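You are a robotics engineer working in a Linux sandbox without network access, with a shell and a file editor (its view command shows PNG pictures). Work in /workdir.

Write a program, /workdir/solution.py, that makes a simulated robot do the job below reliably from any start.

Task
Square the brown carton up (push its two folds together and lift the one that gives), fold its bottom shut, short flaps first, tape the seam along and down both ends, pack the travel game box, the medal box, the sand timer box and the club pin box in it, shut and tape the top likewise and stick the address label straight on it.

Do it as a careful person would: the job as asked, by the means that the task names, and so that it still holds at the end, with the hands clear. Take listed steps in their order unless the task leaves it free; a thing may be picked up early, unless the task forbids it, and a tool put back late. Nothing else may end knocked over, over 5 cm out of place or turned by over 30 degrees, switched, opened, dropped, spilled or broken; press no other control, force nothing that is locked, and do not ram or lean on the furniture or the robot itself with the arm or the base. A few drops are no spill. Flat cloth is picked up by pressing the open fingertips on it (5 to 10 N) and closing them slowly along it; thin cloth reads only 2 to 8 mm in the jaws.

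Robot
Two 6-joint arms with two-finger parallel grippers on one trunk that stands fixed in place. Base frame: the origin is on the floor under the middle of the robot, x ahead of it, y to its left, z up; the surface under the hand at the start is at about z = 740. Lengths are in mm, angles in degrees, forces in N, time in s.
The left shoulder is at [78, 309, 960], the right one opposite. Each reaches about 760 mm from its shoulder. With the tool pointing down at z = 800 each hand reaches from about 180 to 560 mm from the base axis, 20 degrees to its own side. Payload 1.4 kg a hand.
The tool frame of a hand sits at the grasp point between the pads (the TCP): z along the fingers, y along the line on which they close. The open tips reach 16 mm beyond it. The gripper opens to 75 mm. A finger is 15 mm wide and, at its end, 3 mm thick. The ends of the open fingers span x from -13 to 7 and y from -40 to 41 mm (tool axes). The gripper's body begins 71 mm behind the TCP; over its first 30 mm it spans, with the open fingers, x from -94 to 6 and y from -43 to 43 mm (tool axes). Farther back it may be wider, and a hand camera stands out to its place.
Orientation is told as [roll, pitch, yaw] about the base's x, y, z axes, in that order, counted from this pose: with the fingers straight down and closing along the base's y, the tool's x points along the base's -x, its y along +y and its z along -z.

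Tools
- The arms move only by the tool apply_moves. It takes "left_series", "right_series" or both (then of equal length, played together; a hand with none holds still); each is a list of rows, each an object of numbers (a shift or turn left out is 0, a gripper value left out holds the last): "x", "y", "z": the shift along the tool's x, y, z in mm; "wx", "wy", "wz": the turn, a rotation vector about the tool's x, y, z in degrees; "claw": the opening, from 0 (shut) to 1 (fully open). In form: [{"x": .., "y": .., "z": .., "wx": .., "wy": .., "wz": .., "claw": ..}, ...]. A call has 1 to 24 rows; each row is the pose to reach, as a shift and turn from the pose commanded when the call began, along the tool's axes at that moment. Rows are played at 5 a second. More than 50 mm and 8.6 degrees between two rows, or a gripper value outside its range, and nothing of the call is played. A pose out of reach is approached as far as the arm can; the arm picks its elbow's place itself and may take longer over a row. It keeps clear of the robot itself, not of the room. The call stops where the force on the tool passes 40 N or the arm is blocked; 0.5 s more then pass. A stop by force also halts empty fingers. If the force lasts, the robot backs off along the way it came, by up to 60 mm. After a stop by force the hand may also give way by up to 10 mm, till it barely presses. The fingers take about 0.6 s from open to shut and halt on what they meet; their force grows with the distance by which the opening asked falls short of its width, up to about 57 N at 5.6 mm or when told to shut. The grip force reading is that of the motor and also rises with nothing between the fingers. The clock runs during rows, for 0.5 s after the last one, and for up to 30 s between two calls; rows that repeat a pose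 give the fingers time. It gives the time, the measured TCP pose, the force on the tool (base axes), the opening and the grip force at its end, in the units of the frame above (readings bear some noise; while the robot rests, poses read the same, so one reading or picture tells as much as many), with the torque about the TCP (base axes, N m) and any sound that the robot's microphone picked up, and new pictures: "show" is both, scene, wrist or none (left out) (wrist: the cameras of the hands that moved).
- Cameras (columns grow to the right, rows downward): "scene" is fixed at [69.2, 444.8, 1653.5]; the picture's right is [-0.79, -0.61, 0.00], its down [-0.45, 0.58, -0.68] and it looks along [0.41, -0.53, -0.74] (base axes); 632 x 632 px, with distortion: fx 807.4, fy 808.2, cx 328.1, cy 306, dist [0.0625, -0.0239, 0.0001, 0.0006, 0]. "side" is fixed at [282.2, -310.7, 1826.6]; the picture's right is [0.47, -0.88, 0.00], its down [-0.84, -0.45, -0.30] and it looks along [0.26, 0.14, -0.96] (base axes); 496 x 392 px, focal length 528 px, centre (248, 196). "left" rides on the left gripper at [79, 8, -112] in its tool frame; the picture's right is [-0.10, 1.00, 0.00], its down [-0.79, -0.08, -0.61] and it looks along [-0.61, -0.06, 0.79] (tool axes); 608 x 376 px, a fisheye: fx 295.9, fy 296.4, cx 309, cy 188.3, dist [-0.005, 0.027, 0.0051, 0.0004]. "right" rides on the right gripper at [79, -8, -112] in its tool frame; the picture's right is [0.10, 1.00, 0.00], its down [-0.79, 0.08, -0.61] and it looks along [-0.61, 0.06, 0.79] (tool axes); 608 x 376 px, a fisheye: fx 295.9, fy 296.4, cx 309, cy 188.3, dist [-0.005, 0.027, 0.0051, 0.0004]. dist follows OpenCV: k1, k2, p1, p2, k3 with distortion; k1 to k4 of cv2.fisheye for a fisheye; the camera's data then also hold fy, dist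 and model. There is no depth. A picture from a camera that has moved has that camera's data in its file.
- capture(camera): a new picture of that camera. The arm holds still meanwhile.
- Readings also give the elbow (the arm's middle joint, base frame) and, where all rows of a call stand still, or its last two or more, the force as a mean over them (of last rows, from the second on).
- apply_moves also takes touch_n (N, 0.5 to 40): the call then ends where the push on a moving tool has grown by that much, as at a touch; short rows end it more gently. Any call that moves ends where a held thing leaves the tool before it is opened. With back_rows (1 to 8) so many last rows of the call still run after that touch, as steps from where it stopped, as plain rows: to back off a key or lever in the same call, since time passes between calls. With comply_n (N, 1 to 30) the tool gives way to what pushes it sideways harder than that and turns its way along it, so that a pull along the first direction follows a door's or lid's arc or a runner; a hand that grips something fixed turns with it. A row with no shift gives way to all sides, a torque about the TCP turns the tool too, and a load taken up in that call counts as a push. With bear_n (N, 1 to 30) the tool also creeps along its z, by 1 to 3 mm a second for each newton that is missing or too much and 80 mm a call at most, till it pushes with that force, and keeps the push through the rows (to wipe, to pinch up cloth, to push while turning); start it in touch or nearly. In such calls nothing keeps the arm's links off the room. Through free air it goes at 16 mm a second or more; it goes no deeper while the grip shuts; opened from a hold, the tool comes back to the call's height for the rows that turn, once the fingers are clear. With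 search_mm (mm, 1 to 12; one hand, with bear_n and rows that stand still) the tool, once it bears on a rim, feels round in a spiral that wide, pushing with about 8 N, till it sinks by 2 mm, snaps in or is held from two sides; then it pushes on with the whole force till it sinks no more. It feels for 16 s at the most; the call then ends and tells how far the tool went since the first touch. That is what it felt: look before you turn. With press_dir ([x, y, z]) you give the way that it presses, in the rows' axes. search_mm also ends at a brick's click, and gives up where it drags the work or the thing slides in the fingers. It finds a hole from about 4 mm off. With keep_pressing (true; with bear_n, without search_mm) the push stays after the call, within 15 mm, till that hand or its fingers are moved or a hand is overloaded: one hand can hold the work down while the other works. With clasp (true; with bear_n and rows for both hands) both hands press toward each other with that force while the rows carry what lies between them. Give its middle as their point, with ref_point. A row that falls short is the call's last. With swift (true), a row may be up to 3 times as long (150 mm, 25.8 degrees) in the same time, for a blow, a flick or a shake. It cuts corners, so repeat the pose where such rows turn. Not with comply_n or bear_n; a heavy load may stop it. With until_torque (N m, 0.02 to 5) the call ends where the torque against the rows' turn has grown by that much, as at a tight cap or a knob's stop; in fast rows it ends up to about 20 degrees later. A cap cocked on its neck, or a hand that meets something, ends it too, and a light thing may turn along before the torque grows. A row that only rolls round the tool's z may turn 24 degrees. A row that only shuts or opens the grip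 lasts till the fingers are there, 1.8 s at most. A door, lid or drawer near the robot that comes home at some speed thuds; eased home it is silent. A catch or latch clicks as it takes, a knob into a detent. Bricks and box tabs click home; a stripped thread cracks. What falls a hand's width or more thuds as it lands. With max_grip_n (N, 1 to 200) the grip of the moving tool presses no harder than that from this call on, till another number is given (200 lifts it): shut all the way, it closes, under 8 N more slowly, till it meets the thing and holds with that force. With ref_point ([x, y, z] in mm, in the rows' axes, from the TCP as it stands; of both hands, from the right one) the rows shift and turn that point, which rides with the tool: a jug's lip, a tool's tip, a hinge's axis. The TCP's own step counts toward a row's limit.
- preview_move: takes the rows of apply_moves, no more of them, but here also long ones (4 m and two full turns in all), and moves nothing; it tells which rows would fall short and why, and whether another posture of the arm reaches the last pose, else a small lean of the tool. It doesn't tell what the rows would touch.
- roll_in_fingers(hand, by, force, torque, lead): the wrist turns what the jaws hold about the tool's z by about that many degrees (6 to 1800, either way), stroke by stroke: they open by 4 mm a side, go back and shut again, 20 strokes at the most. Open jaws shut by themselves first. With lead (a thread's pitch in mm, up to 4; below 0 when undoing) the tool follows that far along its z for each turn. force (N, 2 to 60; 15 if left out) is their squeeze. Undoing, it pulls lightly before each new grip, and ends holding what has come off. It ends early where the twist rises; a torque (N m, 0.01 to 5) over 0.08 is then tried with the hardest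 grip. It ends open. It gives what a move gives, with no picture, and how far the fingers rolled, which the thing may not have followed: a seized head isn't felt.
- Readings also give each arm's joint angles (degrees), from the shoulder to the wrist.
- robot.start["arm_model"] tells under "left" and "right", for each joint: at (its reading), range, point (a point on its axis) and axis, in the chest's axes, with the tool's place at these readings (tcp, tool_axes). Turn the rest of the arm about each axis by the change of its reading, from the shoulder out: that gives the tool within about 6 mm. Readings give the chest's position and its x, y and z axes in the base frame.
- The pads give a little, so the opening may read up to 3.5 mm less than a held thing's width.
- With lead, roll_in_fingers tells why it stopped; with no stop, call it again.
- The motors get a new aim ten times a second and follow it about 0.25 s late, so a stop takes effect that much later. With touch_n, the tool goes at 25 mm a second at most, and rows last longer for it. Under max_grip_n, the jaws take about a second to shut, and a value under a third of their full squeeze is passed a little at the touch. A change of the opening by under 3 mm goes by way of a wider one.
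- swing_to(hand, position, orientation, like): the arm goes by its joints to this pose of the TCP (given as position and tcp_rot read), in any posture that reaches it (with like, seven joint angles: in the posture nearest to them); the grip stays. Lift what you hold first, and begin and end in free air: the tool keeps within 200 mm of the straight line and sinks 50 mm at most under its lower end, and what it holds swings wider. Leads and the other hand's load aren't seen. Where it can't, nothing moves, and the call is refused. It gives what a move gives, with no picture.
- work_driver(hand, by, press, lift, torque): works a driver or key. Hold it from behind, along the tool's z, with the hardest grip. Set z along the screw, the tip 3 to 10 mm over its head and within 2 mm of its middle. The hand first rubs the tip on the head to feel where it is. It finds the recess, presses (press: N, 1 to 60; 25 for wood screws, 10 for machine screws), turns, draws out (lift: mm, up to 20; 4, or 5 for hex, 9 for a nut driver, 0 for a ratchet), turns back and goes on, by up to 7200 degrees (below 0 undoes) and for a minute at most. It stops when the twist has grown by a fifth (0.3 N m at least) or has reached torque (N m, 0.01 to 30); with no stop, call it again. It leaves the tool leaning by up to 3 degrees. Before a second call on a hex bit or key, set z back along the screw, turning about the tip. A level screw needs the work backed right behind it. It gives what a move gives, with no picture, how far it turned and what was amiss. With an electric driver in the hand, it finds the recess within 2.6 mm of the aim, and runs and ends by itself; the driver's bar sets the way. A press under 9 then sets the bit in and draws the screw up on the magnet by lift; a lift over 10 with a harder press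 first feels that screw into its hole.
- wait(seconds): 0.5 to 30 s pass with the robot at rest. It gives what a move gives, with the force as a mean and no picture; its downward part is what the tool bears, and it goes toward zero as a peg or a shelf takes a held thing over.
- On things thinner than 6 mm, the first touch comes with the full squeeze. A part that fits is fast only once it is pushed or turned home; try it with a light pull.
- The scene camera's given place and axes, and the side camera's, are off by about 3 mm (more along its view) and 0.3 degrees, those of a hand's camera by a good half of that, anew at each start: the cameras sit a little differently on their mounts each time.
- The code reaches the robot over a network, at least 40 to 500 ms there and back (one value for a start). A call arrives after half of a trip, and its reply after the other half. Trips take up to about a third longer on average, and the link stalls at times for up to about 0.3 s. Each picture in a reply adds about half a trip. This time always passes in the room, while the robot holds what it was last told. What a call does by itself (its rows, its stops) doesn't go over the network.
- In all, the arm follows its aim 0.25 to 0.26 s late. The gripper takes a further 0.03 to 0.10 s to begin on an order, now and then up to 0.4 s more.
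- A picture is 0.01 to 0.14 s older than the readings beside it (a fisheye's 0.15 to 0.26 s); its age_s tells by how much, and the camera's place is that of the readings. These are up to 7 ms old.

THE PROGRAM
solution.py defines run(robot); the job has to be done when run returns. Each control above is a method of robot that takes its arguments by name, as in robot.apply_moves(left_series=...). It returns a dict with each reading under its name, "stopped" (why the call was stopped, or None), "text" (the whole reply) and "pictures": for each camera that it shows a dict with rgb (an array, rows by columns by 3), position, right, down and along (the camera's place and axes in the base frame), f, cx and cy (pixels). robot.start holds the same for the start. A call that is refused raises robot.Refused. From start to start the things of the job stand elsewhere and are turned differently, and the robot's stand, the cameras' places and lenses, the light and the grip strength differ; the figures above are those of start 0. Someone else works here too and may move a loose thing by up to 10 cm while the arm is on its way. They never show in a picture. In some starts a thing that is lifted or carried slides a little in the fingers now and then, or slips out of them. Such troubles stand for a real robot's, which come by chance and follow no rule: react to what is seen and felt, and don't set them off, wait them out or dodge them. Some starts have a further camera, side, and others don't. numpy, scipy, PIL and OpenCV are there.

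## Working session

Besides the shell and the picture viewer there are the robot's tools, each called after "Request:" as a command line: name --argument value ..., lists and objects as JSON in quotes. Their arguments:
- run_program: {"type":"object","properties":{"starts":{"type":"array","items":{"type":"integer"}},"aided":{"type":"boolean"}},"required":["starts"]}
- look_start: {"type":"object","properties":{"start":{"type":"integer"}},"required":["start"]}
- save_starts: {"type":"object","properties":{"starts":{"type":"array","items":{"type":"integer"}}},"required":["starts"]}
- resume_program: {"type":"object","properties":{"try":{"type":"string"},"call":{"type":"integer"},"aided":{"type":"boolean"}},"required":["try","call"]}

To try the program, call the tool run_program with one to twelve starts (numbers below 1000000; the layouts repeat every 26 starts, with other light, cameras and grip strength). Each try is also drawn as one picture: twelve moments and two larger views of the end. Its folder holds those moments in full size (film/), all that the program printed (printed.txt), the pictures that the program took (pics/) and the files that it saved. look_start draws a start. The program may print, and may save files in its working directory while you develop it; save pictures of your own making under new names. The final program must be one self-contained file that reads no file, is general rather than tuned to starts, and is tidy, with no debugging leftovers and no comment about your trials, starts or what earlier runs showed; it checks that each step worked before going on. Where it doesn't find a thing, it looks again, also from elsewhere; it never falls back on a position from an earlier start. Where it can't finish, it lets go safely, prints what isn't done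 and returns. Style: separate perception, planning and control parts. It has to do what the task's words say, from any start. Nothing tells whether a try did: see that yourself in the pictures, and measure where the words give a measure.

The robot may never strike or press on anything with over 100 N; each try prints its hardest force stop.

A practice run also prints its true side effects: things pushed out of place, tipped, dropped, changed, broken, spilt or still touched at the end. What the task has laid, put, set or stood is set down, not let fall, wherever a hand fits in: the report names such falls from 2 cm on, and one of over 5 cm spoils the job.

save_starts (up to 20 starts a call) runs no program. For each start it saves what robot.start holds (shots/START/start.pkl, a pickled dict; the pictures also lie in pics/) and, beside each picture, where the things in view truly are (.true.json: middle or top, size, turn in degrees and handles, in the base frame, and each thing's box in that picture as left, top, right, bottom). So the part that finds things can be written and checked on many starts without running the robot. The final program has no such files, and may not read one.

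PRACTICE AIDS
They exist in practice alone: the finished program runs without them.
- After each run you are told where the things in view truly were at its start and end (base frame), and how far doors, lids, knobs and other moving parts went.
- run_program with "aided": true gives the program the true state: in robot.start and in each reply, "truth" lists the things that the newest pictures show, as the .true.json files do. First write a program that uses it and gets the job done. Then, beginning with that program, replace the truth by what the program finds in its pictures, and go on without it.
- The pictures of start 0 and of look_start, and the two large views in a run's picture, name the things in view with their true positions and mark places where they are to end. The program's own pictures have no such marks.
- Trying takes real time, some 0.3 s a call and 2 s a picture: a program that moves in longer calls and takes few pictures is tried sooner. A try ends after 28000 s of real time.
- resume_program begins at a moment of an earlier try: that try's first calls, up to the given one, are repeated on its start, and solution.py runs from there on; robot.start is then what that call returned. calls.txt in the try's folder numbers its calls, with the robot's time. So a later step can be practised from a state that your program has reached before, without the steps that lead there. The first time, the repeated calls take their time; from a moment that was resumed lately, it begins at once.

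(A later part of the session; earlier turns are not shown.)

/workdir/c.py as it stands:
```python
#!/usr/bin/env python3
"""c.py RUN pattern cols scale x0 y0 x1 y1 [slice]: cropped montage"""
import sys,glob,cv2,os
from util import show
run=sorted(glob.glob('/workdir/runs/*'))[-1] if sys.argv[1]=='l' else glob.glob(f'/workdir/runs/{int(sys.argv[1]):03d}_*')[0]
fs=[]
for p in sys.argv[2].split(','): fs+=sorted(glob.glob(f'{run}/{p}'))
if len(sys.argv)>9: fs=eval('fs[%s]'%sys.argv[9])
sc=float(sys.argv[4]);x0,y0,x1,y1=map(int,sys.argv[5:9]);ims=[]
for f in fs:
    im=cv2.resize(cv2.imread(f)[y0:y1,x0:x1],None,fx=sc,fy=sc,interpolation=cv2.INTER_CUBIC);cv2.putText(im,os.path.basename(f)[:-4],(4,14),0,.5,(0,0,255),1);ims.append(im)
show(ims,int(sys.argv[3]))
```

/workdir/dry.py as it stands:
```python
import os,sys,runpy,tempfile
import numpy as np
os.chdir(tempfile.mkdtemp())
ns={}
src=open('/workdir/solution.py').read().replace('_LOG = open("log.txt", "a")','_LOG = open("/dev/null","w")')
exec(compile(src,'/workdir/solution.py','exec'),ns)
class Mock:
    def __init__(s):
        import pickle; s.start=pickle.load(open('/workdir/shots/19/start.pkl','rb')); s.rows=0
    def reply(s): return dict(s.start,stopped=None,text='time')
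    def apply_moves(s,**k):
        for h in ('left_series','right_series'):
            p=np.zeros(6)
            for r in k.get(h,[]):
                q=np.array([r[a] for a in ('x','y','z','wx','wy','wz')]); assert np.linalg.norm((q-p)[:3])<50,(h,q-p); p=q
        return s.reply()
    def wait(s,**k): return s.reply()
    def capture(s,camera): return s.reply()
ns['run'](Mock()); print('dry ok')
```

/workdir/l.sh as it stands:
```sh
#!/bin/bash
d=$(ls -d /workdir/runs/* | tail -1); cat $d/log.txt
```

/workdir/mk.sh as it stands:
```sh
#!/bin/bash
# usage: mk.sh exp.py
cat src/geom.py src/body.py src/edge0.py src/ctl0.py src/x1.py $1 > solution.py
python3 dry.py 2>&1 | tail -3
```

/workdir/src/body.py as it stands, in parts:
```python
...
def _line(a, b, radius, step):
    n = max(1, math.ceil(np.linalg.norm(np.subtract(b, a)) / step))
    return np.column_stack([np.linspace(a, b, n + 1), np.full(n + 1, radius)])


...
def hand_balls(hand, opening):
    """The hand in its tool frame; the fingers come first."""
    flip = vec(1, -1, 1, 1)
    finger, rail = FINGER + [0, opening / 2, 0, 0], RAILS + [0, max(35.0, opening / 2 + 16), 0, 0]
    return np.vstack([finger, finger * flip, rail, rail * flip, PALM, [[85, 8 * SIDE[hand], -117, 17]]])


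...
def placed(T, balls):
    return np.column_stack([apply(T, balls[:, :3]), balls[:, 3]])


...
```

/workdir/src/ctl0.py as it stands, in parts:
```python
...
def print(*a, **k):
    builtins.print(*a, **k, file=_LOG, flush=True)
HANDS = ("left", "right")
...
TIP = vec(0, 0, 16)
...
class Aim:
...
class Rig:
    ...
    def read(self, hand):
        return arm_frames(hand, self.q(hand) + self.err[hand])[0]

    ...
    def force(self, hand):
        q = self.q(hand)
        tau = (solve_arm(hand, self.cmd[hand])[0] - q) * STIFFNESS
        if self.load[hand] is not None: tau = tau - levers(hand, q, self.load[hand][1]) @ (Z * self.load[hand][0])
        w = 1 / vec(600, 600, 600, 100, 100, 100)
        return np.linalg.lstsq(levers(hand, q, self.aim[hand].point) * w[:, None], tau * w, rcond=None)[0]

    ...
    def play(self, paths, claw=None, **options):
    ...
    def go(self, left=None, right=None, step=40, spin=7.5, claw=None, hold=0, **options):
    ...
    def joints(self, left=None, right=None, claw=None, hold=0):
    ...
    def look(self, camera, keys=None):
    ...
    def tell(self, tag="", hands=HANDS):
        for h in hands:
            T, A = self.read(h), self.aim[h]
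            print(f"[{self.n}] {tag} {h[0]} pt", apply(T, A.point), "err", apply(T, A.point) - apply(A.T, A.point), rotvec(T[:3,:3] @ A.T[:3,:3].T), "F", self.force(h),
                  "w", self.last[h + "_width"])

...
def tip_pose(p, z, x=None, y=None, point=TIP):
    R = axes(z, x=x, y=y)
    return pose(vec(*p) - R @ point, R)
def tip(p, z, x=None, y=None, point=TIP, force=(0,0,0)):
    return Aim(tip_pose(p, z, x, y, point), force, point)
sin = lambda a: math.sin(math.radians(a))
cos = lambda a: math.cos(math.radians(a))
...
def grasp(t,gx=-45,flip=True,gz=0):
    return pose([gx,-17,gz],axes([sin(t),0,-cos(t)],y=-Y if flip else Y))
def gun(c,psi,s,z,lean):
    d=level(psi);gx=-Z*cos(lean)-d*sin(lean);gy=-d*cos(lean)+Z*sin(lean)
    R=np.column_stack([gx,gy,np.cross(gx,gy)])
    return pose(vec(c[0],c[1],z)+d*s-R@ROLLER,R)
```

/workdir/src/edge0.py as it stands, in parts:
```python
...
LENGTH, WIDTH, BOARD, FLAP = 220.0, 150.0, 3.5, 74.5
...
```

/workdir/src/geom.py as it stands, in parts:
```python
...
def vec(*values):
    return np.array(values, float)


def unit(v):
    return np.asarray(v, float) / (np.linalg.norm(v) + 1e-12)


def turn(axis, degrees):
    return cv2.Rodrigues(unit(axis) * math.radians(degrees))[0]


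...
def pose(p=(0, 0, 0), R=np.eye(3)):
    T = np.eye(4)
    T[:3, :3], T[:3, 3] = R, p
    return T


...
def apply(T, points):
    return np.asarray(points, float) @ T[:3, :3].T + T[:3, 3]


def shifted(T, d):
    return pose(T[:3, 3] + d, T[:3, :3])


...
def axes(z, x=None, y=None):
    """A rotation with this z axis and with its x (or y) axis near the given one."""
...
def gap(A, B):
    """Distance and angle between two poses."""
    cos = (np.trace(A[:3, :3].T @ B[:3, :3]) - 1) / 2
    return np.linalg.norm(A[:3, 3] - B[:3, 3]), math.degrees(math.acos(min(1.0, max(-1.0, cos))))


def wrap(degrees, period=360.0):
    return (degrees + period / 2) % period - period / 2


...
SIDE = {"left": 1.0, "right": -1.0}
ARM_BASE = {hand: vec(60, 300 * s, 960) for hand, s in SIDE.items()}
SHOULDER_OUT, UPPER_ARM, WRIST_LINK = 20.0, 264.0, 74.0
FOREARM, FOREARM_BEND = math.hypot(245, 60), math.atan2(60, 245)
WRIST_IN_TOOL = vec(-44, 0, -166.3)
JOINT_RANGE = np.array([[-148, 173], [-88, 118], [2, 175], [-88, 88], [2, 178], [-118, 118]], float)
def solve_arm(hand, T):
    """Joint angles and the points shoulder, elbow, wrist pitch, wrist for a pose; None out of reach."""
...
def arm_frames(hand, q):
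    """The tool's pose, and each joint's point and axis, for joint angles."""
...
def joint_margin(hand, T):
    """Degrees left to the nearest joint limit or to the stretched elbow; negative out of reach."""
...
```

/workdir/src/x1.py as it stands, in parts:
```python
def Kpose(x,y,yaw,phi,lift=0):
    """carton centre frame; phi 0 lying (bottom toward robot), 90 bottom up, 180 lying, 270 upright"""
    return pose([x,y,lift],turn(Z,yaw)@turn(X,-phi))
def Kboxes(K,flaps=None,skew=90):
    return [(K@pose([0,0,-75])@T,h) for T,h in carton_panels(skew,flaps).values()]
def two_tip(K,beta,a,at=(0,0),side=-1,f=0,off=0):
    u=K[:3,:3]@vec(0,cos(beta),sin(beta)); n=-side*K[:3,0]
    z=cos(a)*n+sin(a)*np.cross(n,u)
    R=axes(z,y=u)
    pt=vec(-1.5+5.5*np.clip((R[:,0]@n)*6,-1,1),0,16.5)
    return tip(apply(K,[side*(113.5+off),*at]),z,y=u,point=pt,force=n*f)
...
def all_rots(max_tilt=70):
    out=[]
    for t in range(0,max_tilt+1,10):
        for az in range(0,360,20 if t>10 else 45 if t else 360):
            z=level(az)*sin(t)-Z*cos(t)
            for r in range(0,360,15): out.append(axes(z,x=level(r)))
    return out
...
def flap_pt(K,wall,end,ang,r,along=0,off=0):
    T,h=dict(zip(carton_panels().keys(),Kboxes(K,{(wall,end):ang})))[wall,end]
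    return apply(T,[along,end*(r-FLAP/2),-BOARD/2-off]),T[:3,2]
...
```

```bash
cd /workdir; ./l.sh | sed 's/tilt 90 z.816, 917\]//'; ./c.py l 'pics/*side.png' 6 0.9 170 40 440 330 1:
```

```text
[[  -0.     0.7    0.7  480.4]
 [   1.     0.     0.  -143. ]
 [   0.     0.7   -0.7  990.9]
 [   0.     0.     0.     1. ]]
  [109] T: c@[310, -150, 866] yaw -90 ; back bottom=0.0; front bottom=0.0; front top=1.2; left bottom=87.7; left top=-0.0; right bottom=96.1
[110] on r pt [ 309.  -154.2  987.7] err [ 0.5 -1.2 -3.3] [-0.5  0.3  0. ] F [ 0.9  0.3 -6.5] w 0.0
  [111] T: c@[311, -150, 866] yaw -90 ; back bottom=0.0; front bottom=3.9; front top=0.1; left bottom=87.6; left top=-0.0; right bottom=96.0
[112] top 20 r pt [ 333.9 -153.5  980.2] err [-0.3 -0.5 -7.5] [-1.   0.7  0.2] F [ 1.   0.2 -4.3] w 0.0
  [113] T: c@[344, -149, 866] yaw -91 ; back bottom=0.0; front bottom=4.0; front top=-1.6; left bottom=87.6; right bottom=95.9; right top=-0.0
[114] top 45 r pt [ 326.2 -154.5  950. ] err [-9.4 -1.5  4.9] [-0.6  1.2  0.4] F [  0.7   0.6 -10.8] w 0.0
  [115] T: c@[348, -149, 866] yaw -91 ; back bottom=0.0; front bottom=14.7; front top=-3.6; left bottom=87.7; right bottom=95.9; right top=-0.0
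[116] top 90 r pt [ 357.  -152.5  921.2] err [-4.1  0.5  1.2] [-0.3  0.3  0. ] F [ 0.2  0.2 -8.8] w 0.0
  [117] T: c@[355, -148, 866] yaw -90 ; back bottom=0.0; front bottom=45.1; front top=-2.6; left bottom=88.6; left top=-0.0; right bottom=95.8
  [119] T: c@[364, -151, 866] yaw -90 ; back bottom=0.0; front bottom=21.4; front top=-0.8; left bottom=88.0; left top=-0.0; right bottom=95.8
  [122] T: c@[352, -149, 866] yaw -91 ; back bottom=0.0; back top=1.3; front bottom=21.2; left bottom=88.0; left top=-0.0; right bottom=95.5
[123] on r pt [ 431.6 -165.1  945.1] err [-33.9 -12.1 -45.9] [-4.4 11.2  1.1] F [ 0.3  0.2 -1.7] w 0.0
  [124] T: c@[347, -149, 866] yaw -91 tilt 88 z[816, 917]; back bottom=0.0; back top=1.3; front bottom=20.1; front top=0.6; left bottom=87.9; right bottom=95.5
[125] top 20 r pt [ 402.  -166.7  936.6] err [-37.8 -13.7 -51.1] [-5.1 12.9  1.5] F [-0.  -0.2  0.4] w 0.0
  [126] T: c@[317, -146, 866] yaw -96 ; back bottom=0.0; back top=1.2; front bottom=18.3; front top=0.6; left bottom=87.9; right bottom=95.5
[127] top 45 r pt [ 379.  -166.6  926.9] err [-32.8 -13.6 -44.7] [-5.1 11.3  1.1] F [ 0.2 -0.2  0.1] w 0.0
  [128] T: c@[304, -145, 866] yaw -96 tilt 86 z[816, 917]; back bottom=0.0; back top=1.1; front bottom=18.0; front top=0.6; left bottom=87.9; right bottom=95.5
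[129] top 90 r pt [ 374.  -159.5  877.7] err [-37.5 -14.5 -42.3] [-4.1 10.6  1.4] F [ 1.7 -0.3 -3.3] w 0.0
  [130] T: c@[272, -134, 866] yaw -115 ; back bottom=0.0; back top=1.0; front bottom=20.0; left bottom=87.8; left top=-0.0; right bottom=95.5
  [132] T: c@[291, -122, 866] yaw -113 ; back bottom=-0.0; back top=1.0; front bottom=20.0; front top=1.2; left bottom=82.5; left top=-0.0; right bottom=95.3
```

View /workdir/view/a.jpg

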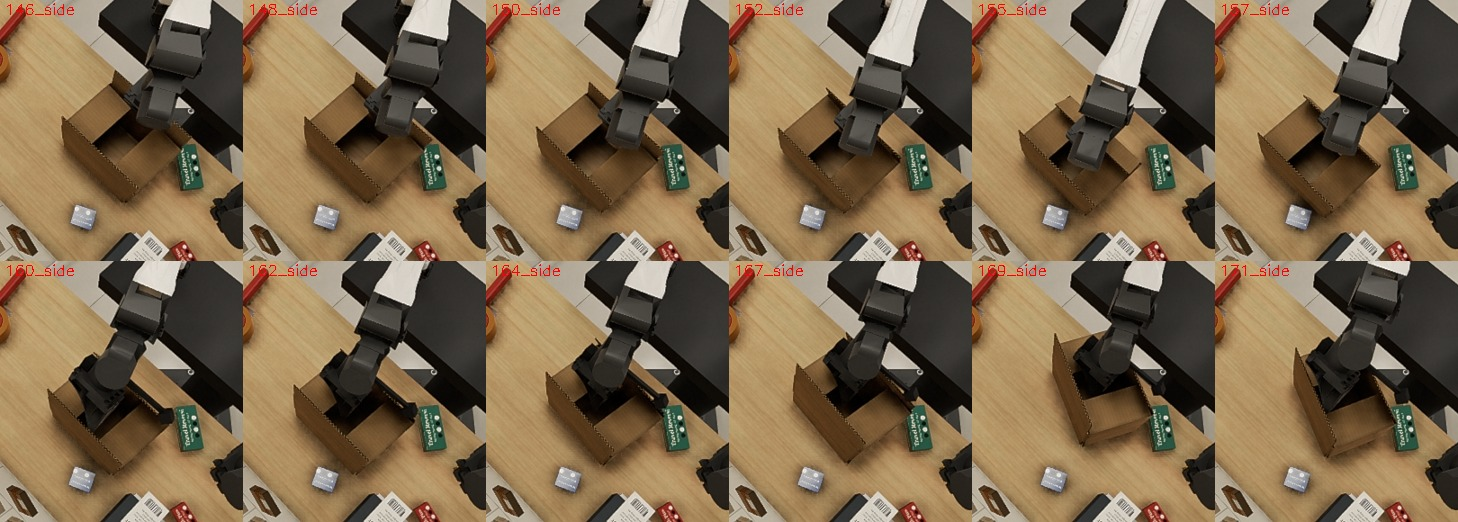

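```bash
cd /workdir
cat >> src/x1.py <<'E'
_prof=np.array([(17,-7,4,3),(0,-20,5,8),(-25,-42,6,15),(-45,-70,7.5,21)],float)
_z=np.arange(17,-45,-2.);_x0,_x1,_t=(np.interp(-_z,-_prof[:,0],_prof[:,i]) for i in (1,2,3))
RIDGES=np.vstack([np.column_stack([x,s*_t,_z]) for x in (_x0,_x1) for s in (1,-1)])
def push_flap(K,wall,end,a,R,r=55,torque=300,off=0,along=0,drag=0.35):
    p,n=flap_pt(K,wall,end,a,r,along); u=unit(flap_pt(K,wall,end,a,r+1,along)[0]-p)
    Q=(RIDGES-[-1.5,0,17])@R.T
    depth=np.where(Q@u+r<=FLAP,Q@n,-99); k=depth.argmax()
    N=torque/(Q[k]@u+r)
    return Aim(pose(p-n*(depth[k]+off)-R@[-1.5,0,17],R),N*(n-drag*u),RIDGES[k])
def back_wall(K,wall,end,R,f,off=0,h=-12):
    p,n=flap_pt(K,wall,end,0,h)
    Q=(RIDGES-[-1.5,0,17])@R.T
    depth=np.where(Q[:,2]<15,Q@n,-99); k=depth.argmax()
    return Aim(pose(p-n*(depth[k]+off)-R@[-1.5,0,17],R),n*f,RIDGES[k])
E
cat > exp/e18.py <<'E'
def run(robot):
    g = Rig(robot, state=(26,105))
    KEY=["bottom flap"]
    K=Kpose(387,-153,-90,90,866)
    W={"left":"front","right":"back"}
    push={"left":axes([0.6,-0.45,-0.66],x=[0,0,-1]),"right":axes([0.2,0.1,-0.97],x=[-0.02,0.99,0.12])}
    back={"left":axes([0.7,-0.5,-0.5],x=[0,0,-1]),"right":axes([0.02,0.05,-0.97],x=[-0.02,0.99,0.12])}
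    g.go(**{h:shifted(g.aim[h].T,[0,SIDE[h]*70,30]) for h in HANDS})
    g.joints(left=tip_pose([260,0,960],back["left"][:,2],x=-Z),right=tip_pose([470,-310,980],[.3,.1,-.93],x=[-1,0,0]))
    g.joints(left=back_wall(K,"front",-1,back["left"],0,25).T,right=tip_pose([510,-220,975],[.3,.15,-.93],x=[0,1,0]))
    for P,B in (("right","left"),("left","right")):
        def both(a,s=1,off=0):
            A=push_flap(K,W[P],-1,a,push[P],torque=300*s,off=off)
            n=flap_pt(K,W[P],-1,0,0)[1]
            return {P:A,B:back_wall(K,W[B],-1,back[B],max(0,A.force@n),off=off)}
        def seq(ws,**k): g.go(**{h:[w[h] for w in ws] for h in HANDS},**k)
        if P=="left": g.go(right=[shifted(both(0,0,20)["right"].T,70*Z)],left=shifted(both(0,0,20)["left"].T,-40*Z))
        seq([both(0,0,15)],hold=1); g.tell("pre")
        seq([both(0,0),both(3,0.6)],step=8,hold=1); g.tell("on"); g.look("side",KEY)
        a0=10
        for top in (20,45,70,90):
            seq([both(a) for a in range(a0,top+1,5)],step=10,hold=1); g.tell(f"top {top}"); g.look("side",KEY)
            a0=top
        seq([both(a,0) for a in range(top,39,-10)]+[both(40,0,15)],step=10,hold=1); g.look("side",KEY)
E
./mk.sh exp/e18.py
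```

```text
    if np.any(q < JOINT_RANGE[:,0]+.5) or np.any(q > JOINT_RANGE[:,1]-.5) or q[2] < 16: raise RuntimeError(f"limit {hand} {T[:3,3]} {rot_to_rpy(T)} {q}")
                                                                                        ^^^^^^^^^^^^^^^^^^^^^^^^^^^^^^^^^^^^^^^^^^^^^^^^^^^^^^^^^^^^^^^^^
RuntimeError: limit right [ 492.8 -152.4  991.6] [  1.2   2.9 -88.9] [ 12.   42.   44.8  91.   86.8 105.8]
```

```bash
cd /workdir; sed -i 's/axes(\[0.02,0.05,-0.97\],x=/axes([0.2,0.1,-0.97],x=/' exp/e18.py; ./mk.sh exp/e18.py
```

```text
dry ok
```

Request:
resume_program --try "026_start19" --call 105 --aided true

```text
start 19: the program ran to its end; ended at 332 s after 30 calls; force stops 0; side effects: prize carton back bottom is still touched; picture: runs/029_start19/film.png
truly, at the start (base frame, mm): brown carton middle [385.0, -185.0, 742.0], turned -90.0 degrees; travel game box middle [277.0, 9.0, 757.0], turned -129.0 degrees; brown carton inside top [340.0, -185.0, 818.0], turned -90.0 degrees; medal box middle [562.0, -93.0, 753.0], turned -63.0 degrees; sand timer box middle [274.0, 145.0, 757.0], turned 165.0 degrees; club pin box middle [452.0, 147.0, 752.0], turned -104.0 degrees; address label middle [526.0, 70.0, 815.0], turned -90.0 degrees; brown carton left bottom flap middle [300.0, -150.0, 748.0], turned to 0.0 degrees (shut 90.0, open 0.0); brown carton front bottom flap middle [296.0, -185.0, 742.0], turned to 0.0 degrees (shut 90.0, open 0.0); brown carton left wall middle [385.0, -150.0, 748.0], turned to 2.0 degrees (shut 90.0, open 0.0); label feeder middle [561.0, 70.0, 777.0], turned -90.0 degrees; brown carton left top flap middle [470.0, -150.0, 748.0], turned to 0.0 degrees (shut 90.0, open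 0.0); brown carton back bottom flap middle [296.0, -335.0, 751.0], turned to 0.0 degrees (shut 90.0, open 0.0); brown carton front top flap middle [474.0, -185.0, 742.0], turned to 0.0 degrees (shut 90.0, open 0.0); brown carton back wall middle [385.0, -335.0, 751.0], turned to 178.0 degrees (shut 90.0, open 0.0); brown carton right bottom flap middle [300.0, -370.0, 744.0], turned to -0.0 degrees (shut 90.0, open 0.0)
truly, at the end (base frame, mm): brown carton middle [322.0, -139.0, 866.0], turned -104.0 degrees; travel game box middle [277.0, 9.0, 757.0], turned -129.0 degrees; brown carton inside top [397.0, -157.0, 911.0], turned -104.0 degrees; medal box middle [562.0, -93.0, 753.0], turned -63.0 degrees; sand timer box middle [274.0, 145.0, 757.0], turned 165.0 degrees; club pin box middle [452.0, 147.0, 752.0], turned -104.0 degrees; address label middle [526.0, 70.0, 815.0], turned -90.0 degrees; brown carton front bottom flap middle [340.0, -143.0, 951.0], turned to 28.7 degrees (shut 90.0, open 0.0); brown carton back bottom flap middle [460.0, -168.0, 953.0], turned to 20.2 degrees (shut 90.0, open 0.0); brown carton back wall middle [472.0, -171.0, 866.0], turned to 88.2 degrees (shut 90.0, open 0.0); brown carton left bottom flap middle [416.0, -83.0, 915.0], turned to 87.5 degrees (shut 90.0, open 0.0); brown carton right bottom flap middle [378.0, -226.0, 909.0], turned to 95.8 degrees (shut 90.0, open 0.0); brown carton left wall middle [424.0, -46.0, 866.0], turned to 91.8 degrees (shut 90.0, open 0.0); brown carton back top flap middle [472.0, -171.0, 778.0], turned to 0.8 degrees (shut 90.0, open 0.0); brown carton right wall middle [371.0, -263.0, 866.0], turned to 91.8 degrees (shut 90.0, open 0.0); brown carton left top flap middle [424.0, -46.0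, 782.0], turned to -0.0 degrees (shut 90.0, open 0.0)
truly, parts that move: brown carton left bottom flap turns from 90 (shut) to 0 (open) degrees: 0 at the start, 0 to 87.7 on the way, 87.5 at the end; brown carton front bottom flap turns from 90 (shut) to 0 (open) degrees: 0 at the start, 0 to 55.9 on the way, 28.7 at the end; brown carton left wall turns from 90 (shut) to 0 (open) degrees: 2 at the start, 2 to 91.8 on the way, 91.8 at the end; brown carton left top flap turns from 90 (shut) to 0 (open) degrees: 0 at the start, 0 to 0 on the way, -0 at the end; brown carton back bottom flap turns from 90 (shut) to 0 (open) degrees: 0 at the start, 0 to 38 on the way, 20.2 at the end; brown carton front top flap turns from 90 (shut) to 0 (open) degrees: 0 at the start, -3 to 4.5 on the way, -0.2 at the end; brown carton back wall turns from 90 (shut) to 0 (open) degrees: 178 at the start, 88.2 to 178 on the way, 88.2 at the end; brown carton right bottom flap turns from 90 (shut) to 0 (open) degrees: -0 at the start, -0 to 96.1 on the way, 95.8 at the end
```

```bash
cd /workdir; ./l.sh | sed 's/tilt 90 z.816, 917\]//' | cut -c1-150
```

```text
[109] pre l pt [ 292.6 -150.5  909.7] err [-0.9  1.6  0.4] [-0.1  0.1  0.3] F [ 0.9 -1.  -0.9] w 0.0
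[109] pre r pt [ 480.1 -180.9  991.5] err [-0.4 -1.   1. ] [ 0.1 -0.2  0.3] F [ 0.   0.  -0.4] w 0.0
[110] on l pt [ 309.9 -151.   911.5] err [1.4 1.2 2.2] [-0.1 -0.2  0.5] F [ 2.8 -1.  -0.7] w 0.0
[110] on r pt [ 457.9 -179.7  985.2] err [-3.8 -1.7 -4.3] [-0.2  1.7  0.1] F [-1.7 -0.  -0. ] w 0.0
  [111] T: c@[311, -150, 866] yaw -90 ; back bottom=3.8; front bottom=0.0; left bottom=87.6; right bottom=96.0
[112] top 20 l pt [ 308.4 -152.2  911.3] err [-0.1 -0.1  2. ] [-0.1 -0.2  0.3] F [ 3.9 -1.  -0.7] w 0.0
[112] top 20 r pt [ 441.5 -178.6  984.7] err [ 1.5 -2.6 -2.5] [-0.5  0.3  0.1] F [-3.5  0.3 -1.9] w 0.0
  [113] T: c@[310, -149, 866] yaw -90 tilt 89 z[816, 917]; back bottom=12.5; front bottom=0.0; left bottom=87.6; right bottom=96.0
[114] top 45 l pt [ 306.7 -153.4  909.5] err [-1.8 -1.2  0.3] [-0.1  0.3 -0.2] F [ 3.1 -0.4 -0.2] w 0.0
[114] top 45 r pt [ 434.6 -162.8  959. ] err [ 9.9 -4.3  0.3] [-0.6 -1.5 -0.5] F [-3.6  0.5 -4.4] w 0.0
  [115] T: c@[307, -149, 866] yaw -91 ; back bottom=25.9; front bottom=0.0; left bottom=87.6; right bottom=96.0
[116] top 70 l pt [ 304.  -153.9  907.9] err [-4.5 -1.7 -1.3] [ 0.   0.5 -0.6] F [ 1.1 -0.3 -0.3] w 0.0
[116] top 70 r pt [ 433.6 -162.2  948. ] err [24.2 -3.7  8.6] [-0.4 -4.8 -1.2] F [-2.4  0.9 -5.8] w 0.0
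  [117] T: c@[305, -149, 866] yaw -91 ; back bottom=32.5; front bottom=0.0; left bottom=87.6; right bottom=96.0
[118] top 90 l pt [ 304.  -153.9  907.9] err [-4.5 -1.7 -1.3] [ 0.   0.5 -0.6] F [ 1.  -0.3 -0.3] w 0.0
[118] top 90 r pt [ 438.2 -161.2  937.4] err [34.1 -2.7 17.4] [-0.1 -7.7 -1.9] F [-1.1  1.5 -6.9] w 0.0
  [119] T: c@[305, -149, 866] yaw -91 ; back bottom=38.0; front bottom=0.0; left bottom=87.6; right bottom=96.0
  [121] T: c@[308, -149, 866] yaw -92 tilt 89 z[816, 917]; back bottom=18.4; front bottom=1.4; left bottom=87.5; right bottom=95.9
[123] pre l pt [ 293.9 -153.   970.6] err [ 0.4 -0.2 -5. ] [ 0.2 -0.   0.4] F [-1.3  1.1  1.3] w 0.0
[123] pre r pt [ 484.1 -173.3  925.4] err [3.6 0.8 6.9] [ 0.1 -0.9 -0.1] F [ 0.6  0.6 -2.1] w 0.0
[124] on l pt [ 312.3 -148.8  972.2] err [ 0.7  4.  -3.8] [ 1.2 -0.2  0.4] F [ 2.5 -0.6 -0.9] w 0.0
[124] on r pt [ 462.  -175.3  921.1] err [-3.5 -1.2  2.6] [-0.   0.7  0.1] F [-1.7  0.6 -1.7] w 0.0
  [125] T: c@[310, -140, 866] yaw -99 ; back bottom=27.5; front bottom=4.6; left bottom=87.4; right bottom=95.8
[126] top 20 l pt [ 323.3 -146.9  970.4] err [-6.1  5.9 -4.1] [ 1.6  0.7 -0. ] F [ 5.5 -2.1 -4.1] w 0.0
[126] top 20 r pt [ 459.5 -176.6  919.4] err [-6.  -2.5  1. ] [-0.2  1.4  0.4] F [-2.5  0.7 -1.5] w 0.0
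  [127] T: c@[313, -137, 866] yaw -101 ; back bottom=29.8; front bottom=12.4; left bottom=87.4; right bottom=95.8
[128] top 45 l pt [ 330.1 -145.9  954. ] err [-15.7   2.5  -1.3] [ 1.1  2.2 -1.7] F [ 6.6 -2.8 -7.9] w 0.0
[128] top 45 r pt [ 465.6 -177.3  919.5] err [ 0.1 -3.2  1.1] [-0.6 -0.  -0.1] F [-2.4  0.8 -0.7] w 0.0
  [129] T: c@[319, -139, 866] yaw -102 ; back bottom=30.3; front bottom=23.4; left bottom=87.4; right bottom=95.8
[130] top 70 l pt [ 340.6 -151.2  942.1] err [-19.5  -2.8   4.4] [ 0.1  2.  -2. ] F [ 5.  -3.4 -9.7] w 0.0
[130] top 70 r pt [ 473.5 -177.2  922.3] err [ 8.  -3.1  3.8] [-0.4 -1.8 -0.3] F [-0.9  0.8 -0.7] w 0.0
  [131] T: c@[324, -141, 866] yaw -104 ; back bottom=29.0; front bottom=38.3; left bottom=87.4; right bottom=95.8
[132] top 90 l pt [ 345.6 -154.3  934.1] err [-20.3  -5.8  14.1] [-0.7  1.6 -2.5] F [  4.8  -5.  -11.7] w 0.0
[132] top 90 r pt [ 474.1 -177.8  922.4] err [ 8.6 -3.7  3.9] [-0.4 -1.9 -0.5] F [-0.9  0.8 -0.7] w 0.0
  [133] T: c@[324, -141, 866] yaw -104 ; back bottom=28.9; front bottom=55.9; left bottom=87.4; right bottom=95.8
  [135] T: c@[322, -139, 866] yaw -104 ; back bottom=20.2; front bottom=28.7; left bottom=87.5; right bottom=95.8
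```

```bash
cd /workdir
cat > src/vk.py <<'E'

def solve_arms(hand, T):
    """solve_arm for a stack of poses; NaN out of reach."""
    R = T[..., :3, :3]
    wrist = T[..., :3, 3] + R @ WRIST_IN_TOOL
    d = wrist - ARM_BASE[hand]
    azimuth = np.arctan2(d[..., 1], d[..., 0])
    out = np.stack([np.cos(azimuth), np.sin(azimuth), 0 * azimuth], -1)
    z = R[..., 2]
    aside = (z * np.cross(Z, out)).sum(-1)
    pitch = np.arctan2(z[..., 2], (z * out).sum(-1))
    lean = lambda angle: np.cos(angle)[..., None] * out + np.sin(angle)[..., None] * Z
    u = np.hypot(d[..., 0], d[..., 1]) - SHOULDER_OUT - WRIST_LINK * np.cos(pitch)
    v = d[..., 2] - WRIST_LINK * np.sin(pitch)
    c = (u * u + v * v - UPPER_ARM ** 2 - FOREARM ** 2) / (2 * UPPER_ARM * FOREARM)
    bend = np.arccos(np.where(np.abs(c) <= 1, c, np.nan))
    upper = np.arctan2(v, u) + np.arctan2(FOREARM * np.sin(bend), UPPER_ARM + FOREARM * c)
    x_unrolled = lean(pitch - math.pi / 2)
    roll = np.arctan2((R[..., 0] * np.cross(z, x_unrolled)).sum(-1), (R[..., 0] * x_unrolled).sum(-1))
    s = SIDE[hand]
    q = np.degrees(np.stack([-s * azimuth, math.pi / 2 - upper, bend + FOREARM_BEND, upper - bend - FOREARM_BEND - pitch,
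                             math.pi / 2 + s * np.arcsin(np.clip(aside, -1, 1)), -s * roll], -1))
    q[..., 3] = wrap(q[..., 3])
    shoulder = ARM_BASE[hand] + SHOULDER_OUT * out
    elbow = shoulder + UPPER_ARM * lean(upper)
    hinge = wrist - WRIST_LINK * lean(pitch)
    over = lean(pitch + math.pi / 2)
    crook = elbow + 60 * lean(upper - bend - FOREARM_BEND + math.pi / 2)
    parts = [(shoulder, elbow, 42, 6), (crook, hinge, 38, 8), (wrist + 40 * over, wrist + 75 * over, 34, 2),
             (hinge, hinge + 50 * over + 40 * lean(pitch), 36, 3)]
    balls = np.stack([np.concatenate([a + (b - a) * t, np.full_like(a[..., :1], r)], -1) for a, b, r, n in parts for t in np.linspace(0, 1, n)], -2)
    return q, balls

def margins(q):
    m = np.minimum(np.minimum(q - JOINT_RANGE[:, 0], JOINT_RANGE[:, 1] - q).min(-1), q[..., 2] - 24.0)
    return np.nan_to_num(m, nan=-90.0)

def poses(p, R):
    T = np.zeros(np.broadcast_shapes(np.shape(p)[:-1], R.shape[:-2]) + (4, 4))
    T[..., :3, :3], T[..., :3, 3], T[..., 3, 3] = R, p, 1
    return T

def place_many(T, balls):
    p = balls[:, :3] @ np.swapaxes(T[..., :3, :3], -1, -2) + T[..., None, :3, 3]
    return np.concatenate([p, np.broadcast_to(balls[:, 3:], p.shape[:-1] + (1,))], -1)

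def boxes_distance(balls, boxes):
    best = np.full(balls.shape[:-2], 999.0)
    for T, half in boxes:
        d = np.abs((balls[..., :3] - T[:3, 3]) @ T[:3, :3]) - half
        best = np.minimum(best, (np.linalg.norm(np.maximum(d, 0), axis=-1) + np.minimum(d.max(-1), 0) - balls[..., 3]).min(-1))
    return best

ROTS = np.array(all_rots(90))
TRUNK = [(pose([0, 0, 858]), vec(130, 400, 38)), (pose([0, 0, 700]), vec(2000, 2000, 40))]
def search(hand, path, opening=0, rots=ROTS, skip=-10, top=3, w=2):
    """path: list of (tip point, boxes)"""
    H = hand_balls(hand, opening); H = H[H[:, 2] < skip]
    T = np.array([poses(p - rots @ TIP, rots) for p, b in path])
    q, A = solve_arms(hand, T)
    m = margins(q).min(0)
    keep = m > 4
    T, A, m, rots = T[:, keep], A[:, keep], m[keep], rots[keep]
    c = np.min([boxes_distance(np.concatenate([place_many(t, H), a], -2), b + TRUNK) for t, a, (p, b) in zip(T, A, path)], 0)
    s = np.minimum(m, c * w)
    return [(s[i], m[i], c[i], rots[i]) for i in np.argsort(-s)[:top]]
def say(tag,res):
    for s,m,c,R in res: print(tag,f"m {m:.0f} c {c:.0f} z {R[:,2].round(2).tolist()} x {R[:,0].round(2).tolist()}")
E
sed -i 's#src/x1.py \$1#src/x1.py src/vk.py $1#' mk.sh
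cat >> util.py <<'E'
exec(open('/workdir/src/x1.py').read()+open('/workdir/src/vk.py').read())
E
cat > t14.py <<'E'
from util import *
import time
H=grasp(30,-55,gz=-3)
for x,y,yaw in [(400,-170,-60),(440,-150,-60),(440,-100,-50),(440,-50,-45),(440,-150,-45)]:
  for zc,end in ((866,-1),(794,1)):
    print('==',x,y,yaw,zc)
    K=Kpose(x,y,yaw,90 if end<0 else 270,zc)
    near,far=("front","back") if end<0 else ("back","front")
    sh={("left",end):90,("right",end):90}
    d=-K[:3,0]
    path=[(flap_pt(K,far,end,a,r)[0]+d*20,Kboxes(K,{**sh,(far,end):a})) for a,r in ((0,-12),(0,55),(45,55),(90,55))]
    say('L far',search('left',path,top=1))
    n=flap_pt(K,near,end,0,0)[1]
    rots=np.array([axes(n*sin(t)-Z*cos(t),y=s*d) for t in range(-10,90,5) for s in (1,-1)])
    path=[(flap_pt(K,near,end,a,r)[0],Kboxes(K,{**sh,(near,end):a})) for a,r in ((0,-12),(0,55),(45,55),(90,55))]
    say('R near',search('right',path,75,rots,top=1))
    for h in HANDS:
        path=[(flap_pt(K,h,end,a,58)[0],Kboxes(K,{(h,end):a})) for a in (0,45,90)]
        say(h+' short',search(h,path,top=1))
    print('gun',[round(joint_margin('right',gun((x,y),yaw+180,s,zc+z,lean)@H)) for s,z,lean in [(-126,0,-30),(-126,0,0),(-126,65,0),(0,67,0),(113,67,20),(126,55,30),(126,0,45),(126,0,60),(126,0,90)]])
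E
time python3 t14.py
```

```text
== 400 -170 -60 866
L far m 19 c 5 z [-0.15, -0.85, -0.5] x [-0.25, 0.52, -0.82]
R near m 11 c 9 z [0.75, 0.43, -0.5] x [-0.43, -0.25, -0.87]
left short m 56 c 16 z [0.32, -0.56, -0.77] x [-0.38, 0.66, -0.64]
right short m 21 c 11 z [0.26, -0.22, -0.94] x [-0.66, 0.67, -0.34]
gun [28, 53, 48, 53, 52, 40, 26, 15, 0]
== 400 -170 -60 794
L far m 35 c 5 z [-0.15, -0.85, -0.5] x [-0.25, 0.52, -0.82]
R near m 5 c 5 z [0.71, 0.41, -0.57] x [-0.5, -0.29, -0.82]
left short m 69 c 16 z [0.32, -0.56, -0.77] x [-0.38, 0.66, -0.64]
right short m 29 c 12 z [0.17, -0.3, -0.94] x [-0.47, 0.81, -0.34]
gun [28, 53, 53, 55, 53, 40, 26, 15, 0]
== 440 -150 -60 866
L far m 29 c 2 z [0.13, -0.75, -0.64] x [-0.93, -0.31, 0.17]
R near m 18 c 9 z [0.75, 0.43, -0.5] x [-0.43, -0.25, -0.87]
left short m 54 c 16 z [0.32, -0.56, -0.77] x [-0.38, 0.66, -0.64]
right short m 31 c 10 z [0.38, -0.32, -0.87] x [0.11, -0.91, 0.39]
gun [31, 56, 49, 55, 55, 44, 30, 19, 5]
== 440 -150 -60 794
L far m 14 c 5 z [-0.15, -0.85, -0.5] x [-0.25, 0.52, -0.82]
R near m 13 c 5 z [0.71, 0.41, -0.57] x [-0.5, -0.29, -0.82]
left short m 67 c 16 z [0.32, -0.56, -0.77] x [-0.38, 0.66, -0.64]
right short m 23 c 12 z [0.17, -0.3, -0.94] x [-0.47, 0.81, -0.34]
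gun [31, 56, 56, 62, 57, 44, 30, 19, 5]
== 440 -100 -50 866
L far m 14 c 6 z [-0.15, -0.85, -0.5] x [-0.25, 0.52, -0.82]
R near m 22 c 9 z [0.66, 0.56, -0.5] x [-0.38, -0.32, -0.87]
left short m 56 c 15 z [0.32, -0.56, -0.77] x [-0.65, 0.46, -0.61]
right short m 25 c 11 z [0.38, -0.32, -0.87] x [0.36, -0.81, 0.46]
gun [24, 54, 46, 55, 57, 49, 34, 22, 8]
== 440 -100 -50 794
L far m 13 c 6 z [-0.13, -0.75, -0.64] x [-0.49, 0.61, -0.62]
R near m 14 c 9 z [0.66, 0.56, -0.5] x [-0.38, -0.32, -0.87]
left short m 63 c 15 z [0.32, -0.56, -0.77] x [-0.65, 0.46, -0.61]
right short m 25 c 12 z [0.26, -0.22, -0.94] x [-0.66, 0.67, -0.34]
gun [30, 54, 54, 68, 62, 49, 34, 22, 8]
== 440 -50 -45 866
L far m 17 c 6 z [-0.15, -0.85, -0.5] x [-0.25, 0.52, -0.82]
R near m 27 c 9 z [0.61, 0.61, -0.5] x [-0.35, -0.35, -0.87]
left short m 58 c 15 z [0.49, -0.41, -0.77] x [-0.51, 0.58, -0.64]
right short m 20 c 9 z [0.47, -0.17, -0.87] x [-0.85, -0.36, -0.39]
gun [13, 56, 39, 55, 58, 50, 36, 24, 11]
== 440 -50 -45 794
L far m 20 c 8 z [-0.13, -0.75, -0.64] x [-0.98, 0.21, -0.04]
R near m 20 c 9 z [0.61, 0.61, -0.5] x [-0.35, -0.35, -0.87]
left short m 52 c 15 z [0.49, -0.41, -0.77] x [-0.51, 0.58, -0.64]
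right short m 24 c 11 z [0.38, -0.32, -0.87] x [-0.78, 0.39, -0.49]
gun [32, 56, 56, 70, 64, 50, 36, 24, 11]
== 440 -150 -45 866
L far m 27 c 5 z [0.11, -0.63, -0.77] x [-0.8, -0.51, 0.3]
R near m 25 c 9 z [0.61, 0.61, -0.5] x [-0.35, -0.35, -0.87]
left short m 54 c 15 z [0.49, -0.41, -0.77] x [-0.51, 0.58, -0.64]
right short m 21 c 11 z [0.38, -0.32, -0.87] x [-0.78, 0.39, -0.49]
gun [-90, 45, 34, 50, 58, 56, 38, 25, 5]
== 440 -150 -45 794
L far m 30 c 6 z [-0.15, -0.85, -0.5] x [-0.25, 0.52, -0.82]
R near m 17 c 9 z [0.61, 0.61, -0.5] x [-0.35, -0.35, -0.87]
left short m 67 c 15 z [0.49, -0.41, -0.77] x [-0.51, 0.58, -0.64]
right short m 28 c 12 z [0.26, -0.22, -0.94] x [-0.66, 0.67, -0.34]
gun [-6, 45, 45, 56, 53, 49, 38, 25, -5]
real	0m16.167s
user	0m15.960s
sys	0m0.283s
```

```bash
cd /workdir; cat > exp/e19.py <<'E'
def run(robot):
    g = Rig(robot, state=(26,105))
    KEY=["bottom flap"]
    K0=Kpose(387,-153,-90,90,866)
    Ks=[Kpose(387+33*s,-153-17*s,-90+40*s,90,880) for s in np.linspace(0,1,6)]
    K=Kpose(420,-170,-50,90,866)
    res=search("right",[(apply(k,[114,0,0]),[(k,vec(113.5,126,78.5))]) for k in (K0,K)],top=1); say("pivot",res); RR=res[0][3]
    def L(K,f=0,off=0): return two_tip(K,90,-28,f=f,off=off)
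    def R(K,f=0,off=0): return tip(apply(K,[113.5+off,0,0]),RR[:,2],x=RR[:,0],point=vec(-1,0,17),force=-K[:3,0]*f)
    g.go(**{h:shifted(g.aim[h].T,[0,SIDE[h]*100,20]) for h in HANDS})
    g.joints(left=L(K0,0,50).T,right=R(K0,0,50).T,claw={"left":1})
    g.go(left=[L(K0,0,2),L(K0,5)],right=[R(K0,0,2),R(K0,5)],step=8,hold=1)
    g.go(left=[L(k,5) for k in Ks+[K]],right=[R(k,5) for k in Ks+[K]],step=10,hold=1); g.tell("down")
    g.go(left=[L(K,0),L(K,0,40)],right=[R(K,0),R(K,0,40)],step=8); g.look("side",KEY)
    W={"right":"front","left":"back"}
    d=-K[:3,0]; n=flap_pt(K,"front",-1,0,0)[1]
    O={"right":axes(n*sin(55)-Z*cos(55),y=d),"left":axes([0.0,-0.72,-0.69],x=[-0.8,0.3,-0.4])}
    AL={"right":0,"left":15}
    def moved(A,h): return Aim(shifted(A.T,d*AL[h]),A.force,A.point*[1,0,1] if h=="right" else A.point)
    def both(P,a,s=1,off=0):
        B="left" if P=="right" else "right"
        A=push_flap(K,W[P],-1,a,O[P],r=58,torque=400*s,off=off,drag=0.15)
        n=flap_pt(K,W[P],-1,0,0)[1]
        return {P:moved(A,P),B:moved(back_wall(K,W[B],-1,O[B],max(0,0.8*A.force@n),off=off),B)}
    def seq(ws,**k): g.go(**{h:[w[h] for w in ws] for h in HANDS},**k)
    w=both("right",0,0,25)
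    g.go(right=shifted(g.aim["right"].T,[-40,-70,40]),left=shifted(g.aim["left"].T,[90,70,60]))
    g.joints(right=shifted(w["right"].T,-d*70),left=shifted(w["left"].T,d*90+n*20),claw={"left":0,"right":1})
    for P in ("right","left"):
        seq([both(P,0,0,18)],hold=1); g.tell("pre")
        seq([both(P,0,0),both(P,3,0.6)],step=8,hold=1); g.tell("on"); g.look("side",KEY)
        a0=10
        for top in (20,45,70,90):
            seq([both(P,a) for a in range(a0,top+1,5)],step=10,hold=1); g.tell(f"top {top}"); g.look("side",KEY)
            a0=top
        seq([both(P,a,0) for a in range(top,19,-10)]+[both(P,0,0,18)],step=15,hold=1); g.look("side",KEY)
E
./mk.sh exp/e19.py
```

```text
    if np.any(q < JOINT_RANGE[:,0]+.5) or np.any(q > JOINT_RANGE[:,1]-.5) or q[2] < 16: raise RuntimeError(f"limit {hand} {T[:3,3]} {rot_to_rpy(T)} {q}")
                                                                                        ^^^^^^^^^^^^^^^^^^^^^^^^^^^^^^^^^^^^^^^^^^^^^^^^^^^^^^^^^^^^^^^^^
RuntimeError: limit right [ 475.2 -371.8  914.8] [ 58.5  16.6 -19.9] [-28.4  70.6  32.4 104.7  34.   -9.3]
```

```bash
cd /workdir; cat >> src/vk.py <<'E'

def forward(hand, q):
    """Tool poses and the arm's balls for a stack of joint angles."""
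    s = SIDE[hand]
    a = np.radians(q)
    azimuth, upper, aside, roll = -s * a[..., 0], math.pi / 2 - a[..., 1], s * (a[..., 4] - math.pi / 2), -s * a[..., 5]
    fore = upper - a[..., 2]
    pitch = fore - a[..., 3]
    out = np.stack([np.cos(azimuth), np.sin(azimuth), 0 * azimuth], -1)
    mix = lambda angle, u, v: np.cos(angle)[..., None] * u + np.sin(angle)[..., None] * v
    lean = lambda angle: mix(angle, out, Z)
    z = mix(aside, lean(pitch), np.cross(Z, out))
    x = mix(roll, lean(pitch - math.pi / 2), np.cross(z, lean(pitch - math.pi / 2)))
    R = np.stack([x, np.cross(z, x), z], -1)
    shoulder = ARM_BASE[hand] + SHOULDER_OUT * out
    elbow = shoulder + UPPER_ARM * lean(upper)
    hinge = elbow + FOREARM * lean(fore + FOREARM_BEND)
    wrist = hinge + WRIST_LINK * lean(pitch)
    over, crook = lean(pitch + math.pi / 2), elbow + 60 * lean(fore + math.pi / 2)
    parts = [(shoulder, elbow, 42, 6), (crook, hinge, 38, 8), (wrist + 40 * over, wrist + 75 * over, 34, 2),
             (hinge, hinge + 50 * over + 40 * lean(pitch), 36, 3)]
    balls = np.stack([np.concatenate([a + (b - a) * t, np.full_like(a[..., :1], r)], -1) for a, b, r, n in parts for t in np.linspace(0, 1, n)], -2)
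    return poses(wrist - R @ WRIST_IN_TOOL, R), balls

JOINT_WEIGHT = vec(7, 7, 5, 4, 3, 1.7)
def route(hand, start, goal, shape, boxes, others, want=20.0):
    def room(q):
        T, arm = forward(hand, q)
        B = np.concatenate([place_many(T, shape), arm], -2)
        d = boxes_distance(B, boxes)
        lo, hi = B[..., :3].min((0, 1)) - 120, B[..., :3].max((0, 1)) + 120
        near = others[np.all((others[:, :3] > lo) & (others[:, :3] < hi), 1)]
        if len(near):
            flat = B.reshape(-1, 4)
            d = np.minimum(d, (cdist(flat[:, :3], near[:, :3]) - flat[:, 3:] - near[:, 3]).reshape(len(q), -1).min(1) - 5)
        return d
    ends = np.array([start, goal]); end_room = room(ends)
    length = lambda d: np.linalg.norm(d * JOINT_WEIGHT, axis=-1)
    def free(a, b):
        q = np.linspace(a, b, int(length(b - a) / 20) + 2)
        need = np.minimum(want, (end_room - 1 + 0.1 * length(q[:, None] - ends)).min(1))
        return all(np.all(room(q[k::3]) >= need[k::3]) for k in range(min(3, len(q))))
    if free(start, goal): return [start, goal]
    rng = np.random.default_rng(0)
    trees = [[[start]], [[goal]]]
    for i in range(1500):
        mine, theirs = trees[i % 2], trees[1 - i % 2]
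        spread = rng.choice([25, 60, 120, 200])
        q = mine[rng.integers(len(mine))][-1] + rng.normal(size=6) * spread / JOINT_WEIGHT / 2
        if margins(q) < 3: continue
        nearest = lambda tree: min(tree, key=lambda p: length(p[-1] - q))
        stem = nearest(mine)
        if not free(stem[-1], q): continue
        mine.append(stem + [q])
        other = nearest(theirs)
        if free(q, other[-1]):
            path = (stem + [q] + other[::-1])[::1 if i % 2 == 0 else -1]
            for _ in range(2):
                path = [p for a, b in zip(path, path[1:]) for p in np.linspace(a, b, 3, endpoint=False)] + [goal]
                short, k = [start], 0
                while k < len(path) - 1:
                    k = next((j for j in range(len(path) - 1, k + 1, -1) if free(path[k], path[j])), k + 1)
                    short.append(path[k])
                path = short
            return path
    raise RuntimeError(f"no route {hand} {end_room}")

GUN_BALLS = np.vstack([_line((-140, -17, 0), (-20, -17, 0), 20, 20), [[37, 7, 0, 60], [141, -50, 15, 17], [141, -50, -15, 17]], _line((60, -30, 0), (120, -40, 0), 32, 20)])
def travel(g, hand, T, boxes, claw=None, held=None):
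    other = "left" if hand == "right" else "right"
    To = g.aim[other].T
    others = np.vstack([placed(To, hand_balls(other, 75)[::2]), solve_arms(other, To)[1]])
    shape = hand_balls(hand, g.last[hand + "_width"] if claw is None else 75 * claw)
    if held is not None: shape = np.vstack([shape, held])
    path = route(hand, solve_arm(hand, g.aim[hand].T)[0], solve_arm(hand, T)[0], shape, boxes + TRUNK, others)
    out = []
    for a, b in zip(path, path[1:]):
        for n in range(1, 200):
            p = forward(hand, np.linspace(a, b, n + 1))[0]
            if all(gap(A, B)[0] < 42 and gap(A, B)[1] < 7.8 for A, B in zip(p, p[1:])): break
        out += [Aim(T) for T in p[1:]]
    print("travel", hand, len(path), len(out))
    return g.play({hand: out}, None if claw is None else {hand: claw})
STUFF19 = [(pose(c, turn(Z, a)), vec(*s) / 2) for c, a, s in [((277,9,757),-129,(115,52,34)),((562,-93,753),-63,(56,50,26)),((274,145,757),165,(85,34,34)),((452,147,752),-104,(60,40,24)),((550,70,777),-90,(120,150,75)),((760,-230,850),0,(160,420,240))]]
GUN19 = [(pose((414,-586,769), turn(Z, 10)), vec(155,63,30))]
E
python3 - <<'E'
s=open('/workdir/exp/e19.py').read()
s=s.replace('''    g.go(right=shifted(g.aim["right"].T,[-40,-70,40]),left=shifted(g.aim["left"].T,[90,70,60]))
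    g.joints(right=shifted(w["right"].T,-d*70),left=shifted(w["left"].T,d*90+n*20),claw={"left":0,"right":1})
''','''    BX=Kboxes(K,{("left",-1):90,("right",-1):90})+STUFF19+GUN19
    travel(g,"right",w["right"].T,BX,1); travel(g,"left",w["left"].T,BX,0)
''')
open('/workdir/exp/e19.py','w').write(s)
E
python3 -c "
from util import *
q=np.array([[20,30,80,40,70,30.],[-20,10,100,-40,120,-80]])
for h in HANDS: print(np.abs(forward(h,q)[0][1]-arm_frames(h,q[1])[0]).max(), solve_arms(h,forward(h,q)[0])[0])"
time ./mk.sh exp/e19.py
```

```text
1.9588242139434442e-10 [[ 20.  30.  80.  40.  70.  30.]
 [-20.  10. 100. -40. 120. -80.]]
1.9588242139434442e-10 [[ 20.  30.  80.  40.  70.  30.]
 [-20.  10. 100. -40. 120. -80.]]
    if s is None: raise RuntimeError(f"out of reach {hand} {T[:3,3]} {rot_to_rpy(T)}")
                  ^^^^^^^^^^^^^^^^^^^^^^^^^^^^^^^^^^^^^^^^^^^^^^^^^^^^^^^^^^^^^^^^^^^^
RuntimeError: out of reach left [486.6 -80.7 985.7] [-41.6 -22.4 -23.2]
real	0m1.213s
user	0m1.363s
sys	0m0.052s
```

```bash
cd /workdir; python3 - <<'E'
s=open('/workdir/exp/e19.py').read()
s=s.replace('''"left":axes([0.0,-0.72,-0.69],x=[-0.8,0.3,-0.4])}''','''"left":None}
    res=search("left",[(flap_pt(K,"back",-1,a,r,off=o)[0]+d*15,Kboxes(K,{("left",-1):90,("right",-1):90,("back",-1):a})) for a,r,o in ((0,-12,3),(0,58,3),(0,58,20),(45,58,0),(90,58,0))],top=4); say("far",res); O["left"]=res[0][3]''')
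open('/workdir/exp/e19.py','w').write(s)
E
sed -i 's#open("/dev/null","w")#open("/workdir/dry.log","w")#' dry.py; ./mk.sh exp/e19.py; grep -v '\[[0-9]*\]' dry.log
```

```text
dry ok
pivot m 22 c 11 z [0.15, 0.85, -0.5] x [-0.9, 0.33, 0.29]
far m 31 c 6 z [0.13, -0.75, -0.64] x [-0.98, -0.21, 0.04]
far m 19 c 6 z [0.11, -0.63, -0.77] x [-0.8, -0.51, 0.3]
far m 10 c 5 z [0.11, -0.63, -0.77] x [-0.91, -0.37, 0.17]
far m 28 c 4 z [0.13, -0.75, -0.64] x [-0.99, -0.1, -0.09]
travel right 4 16
travel left 4 18
```

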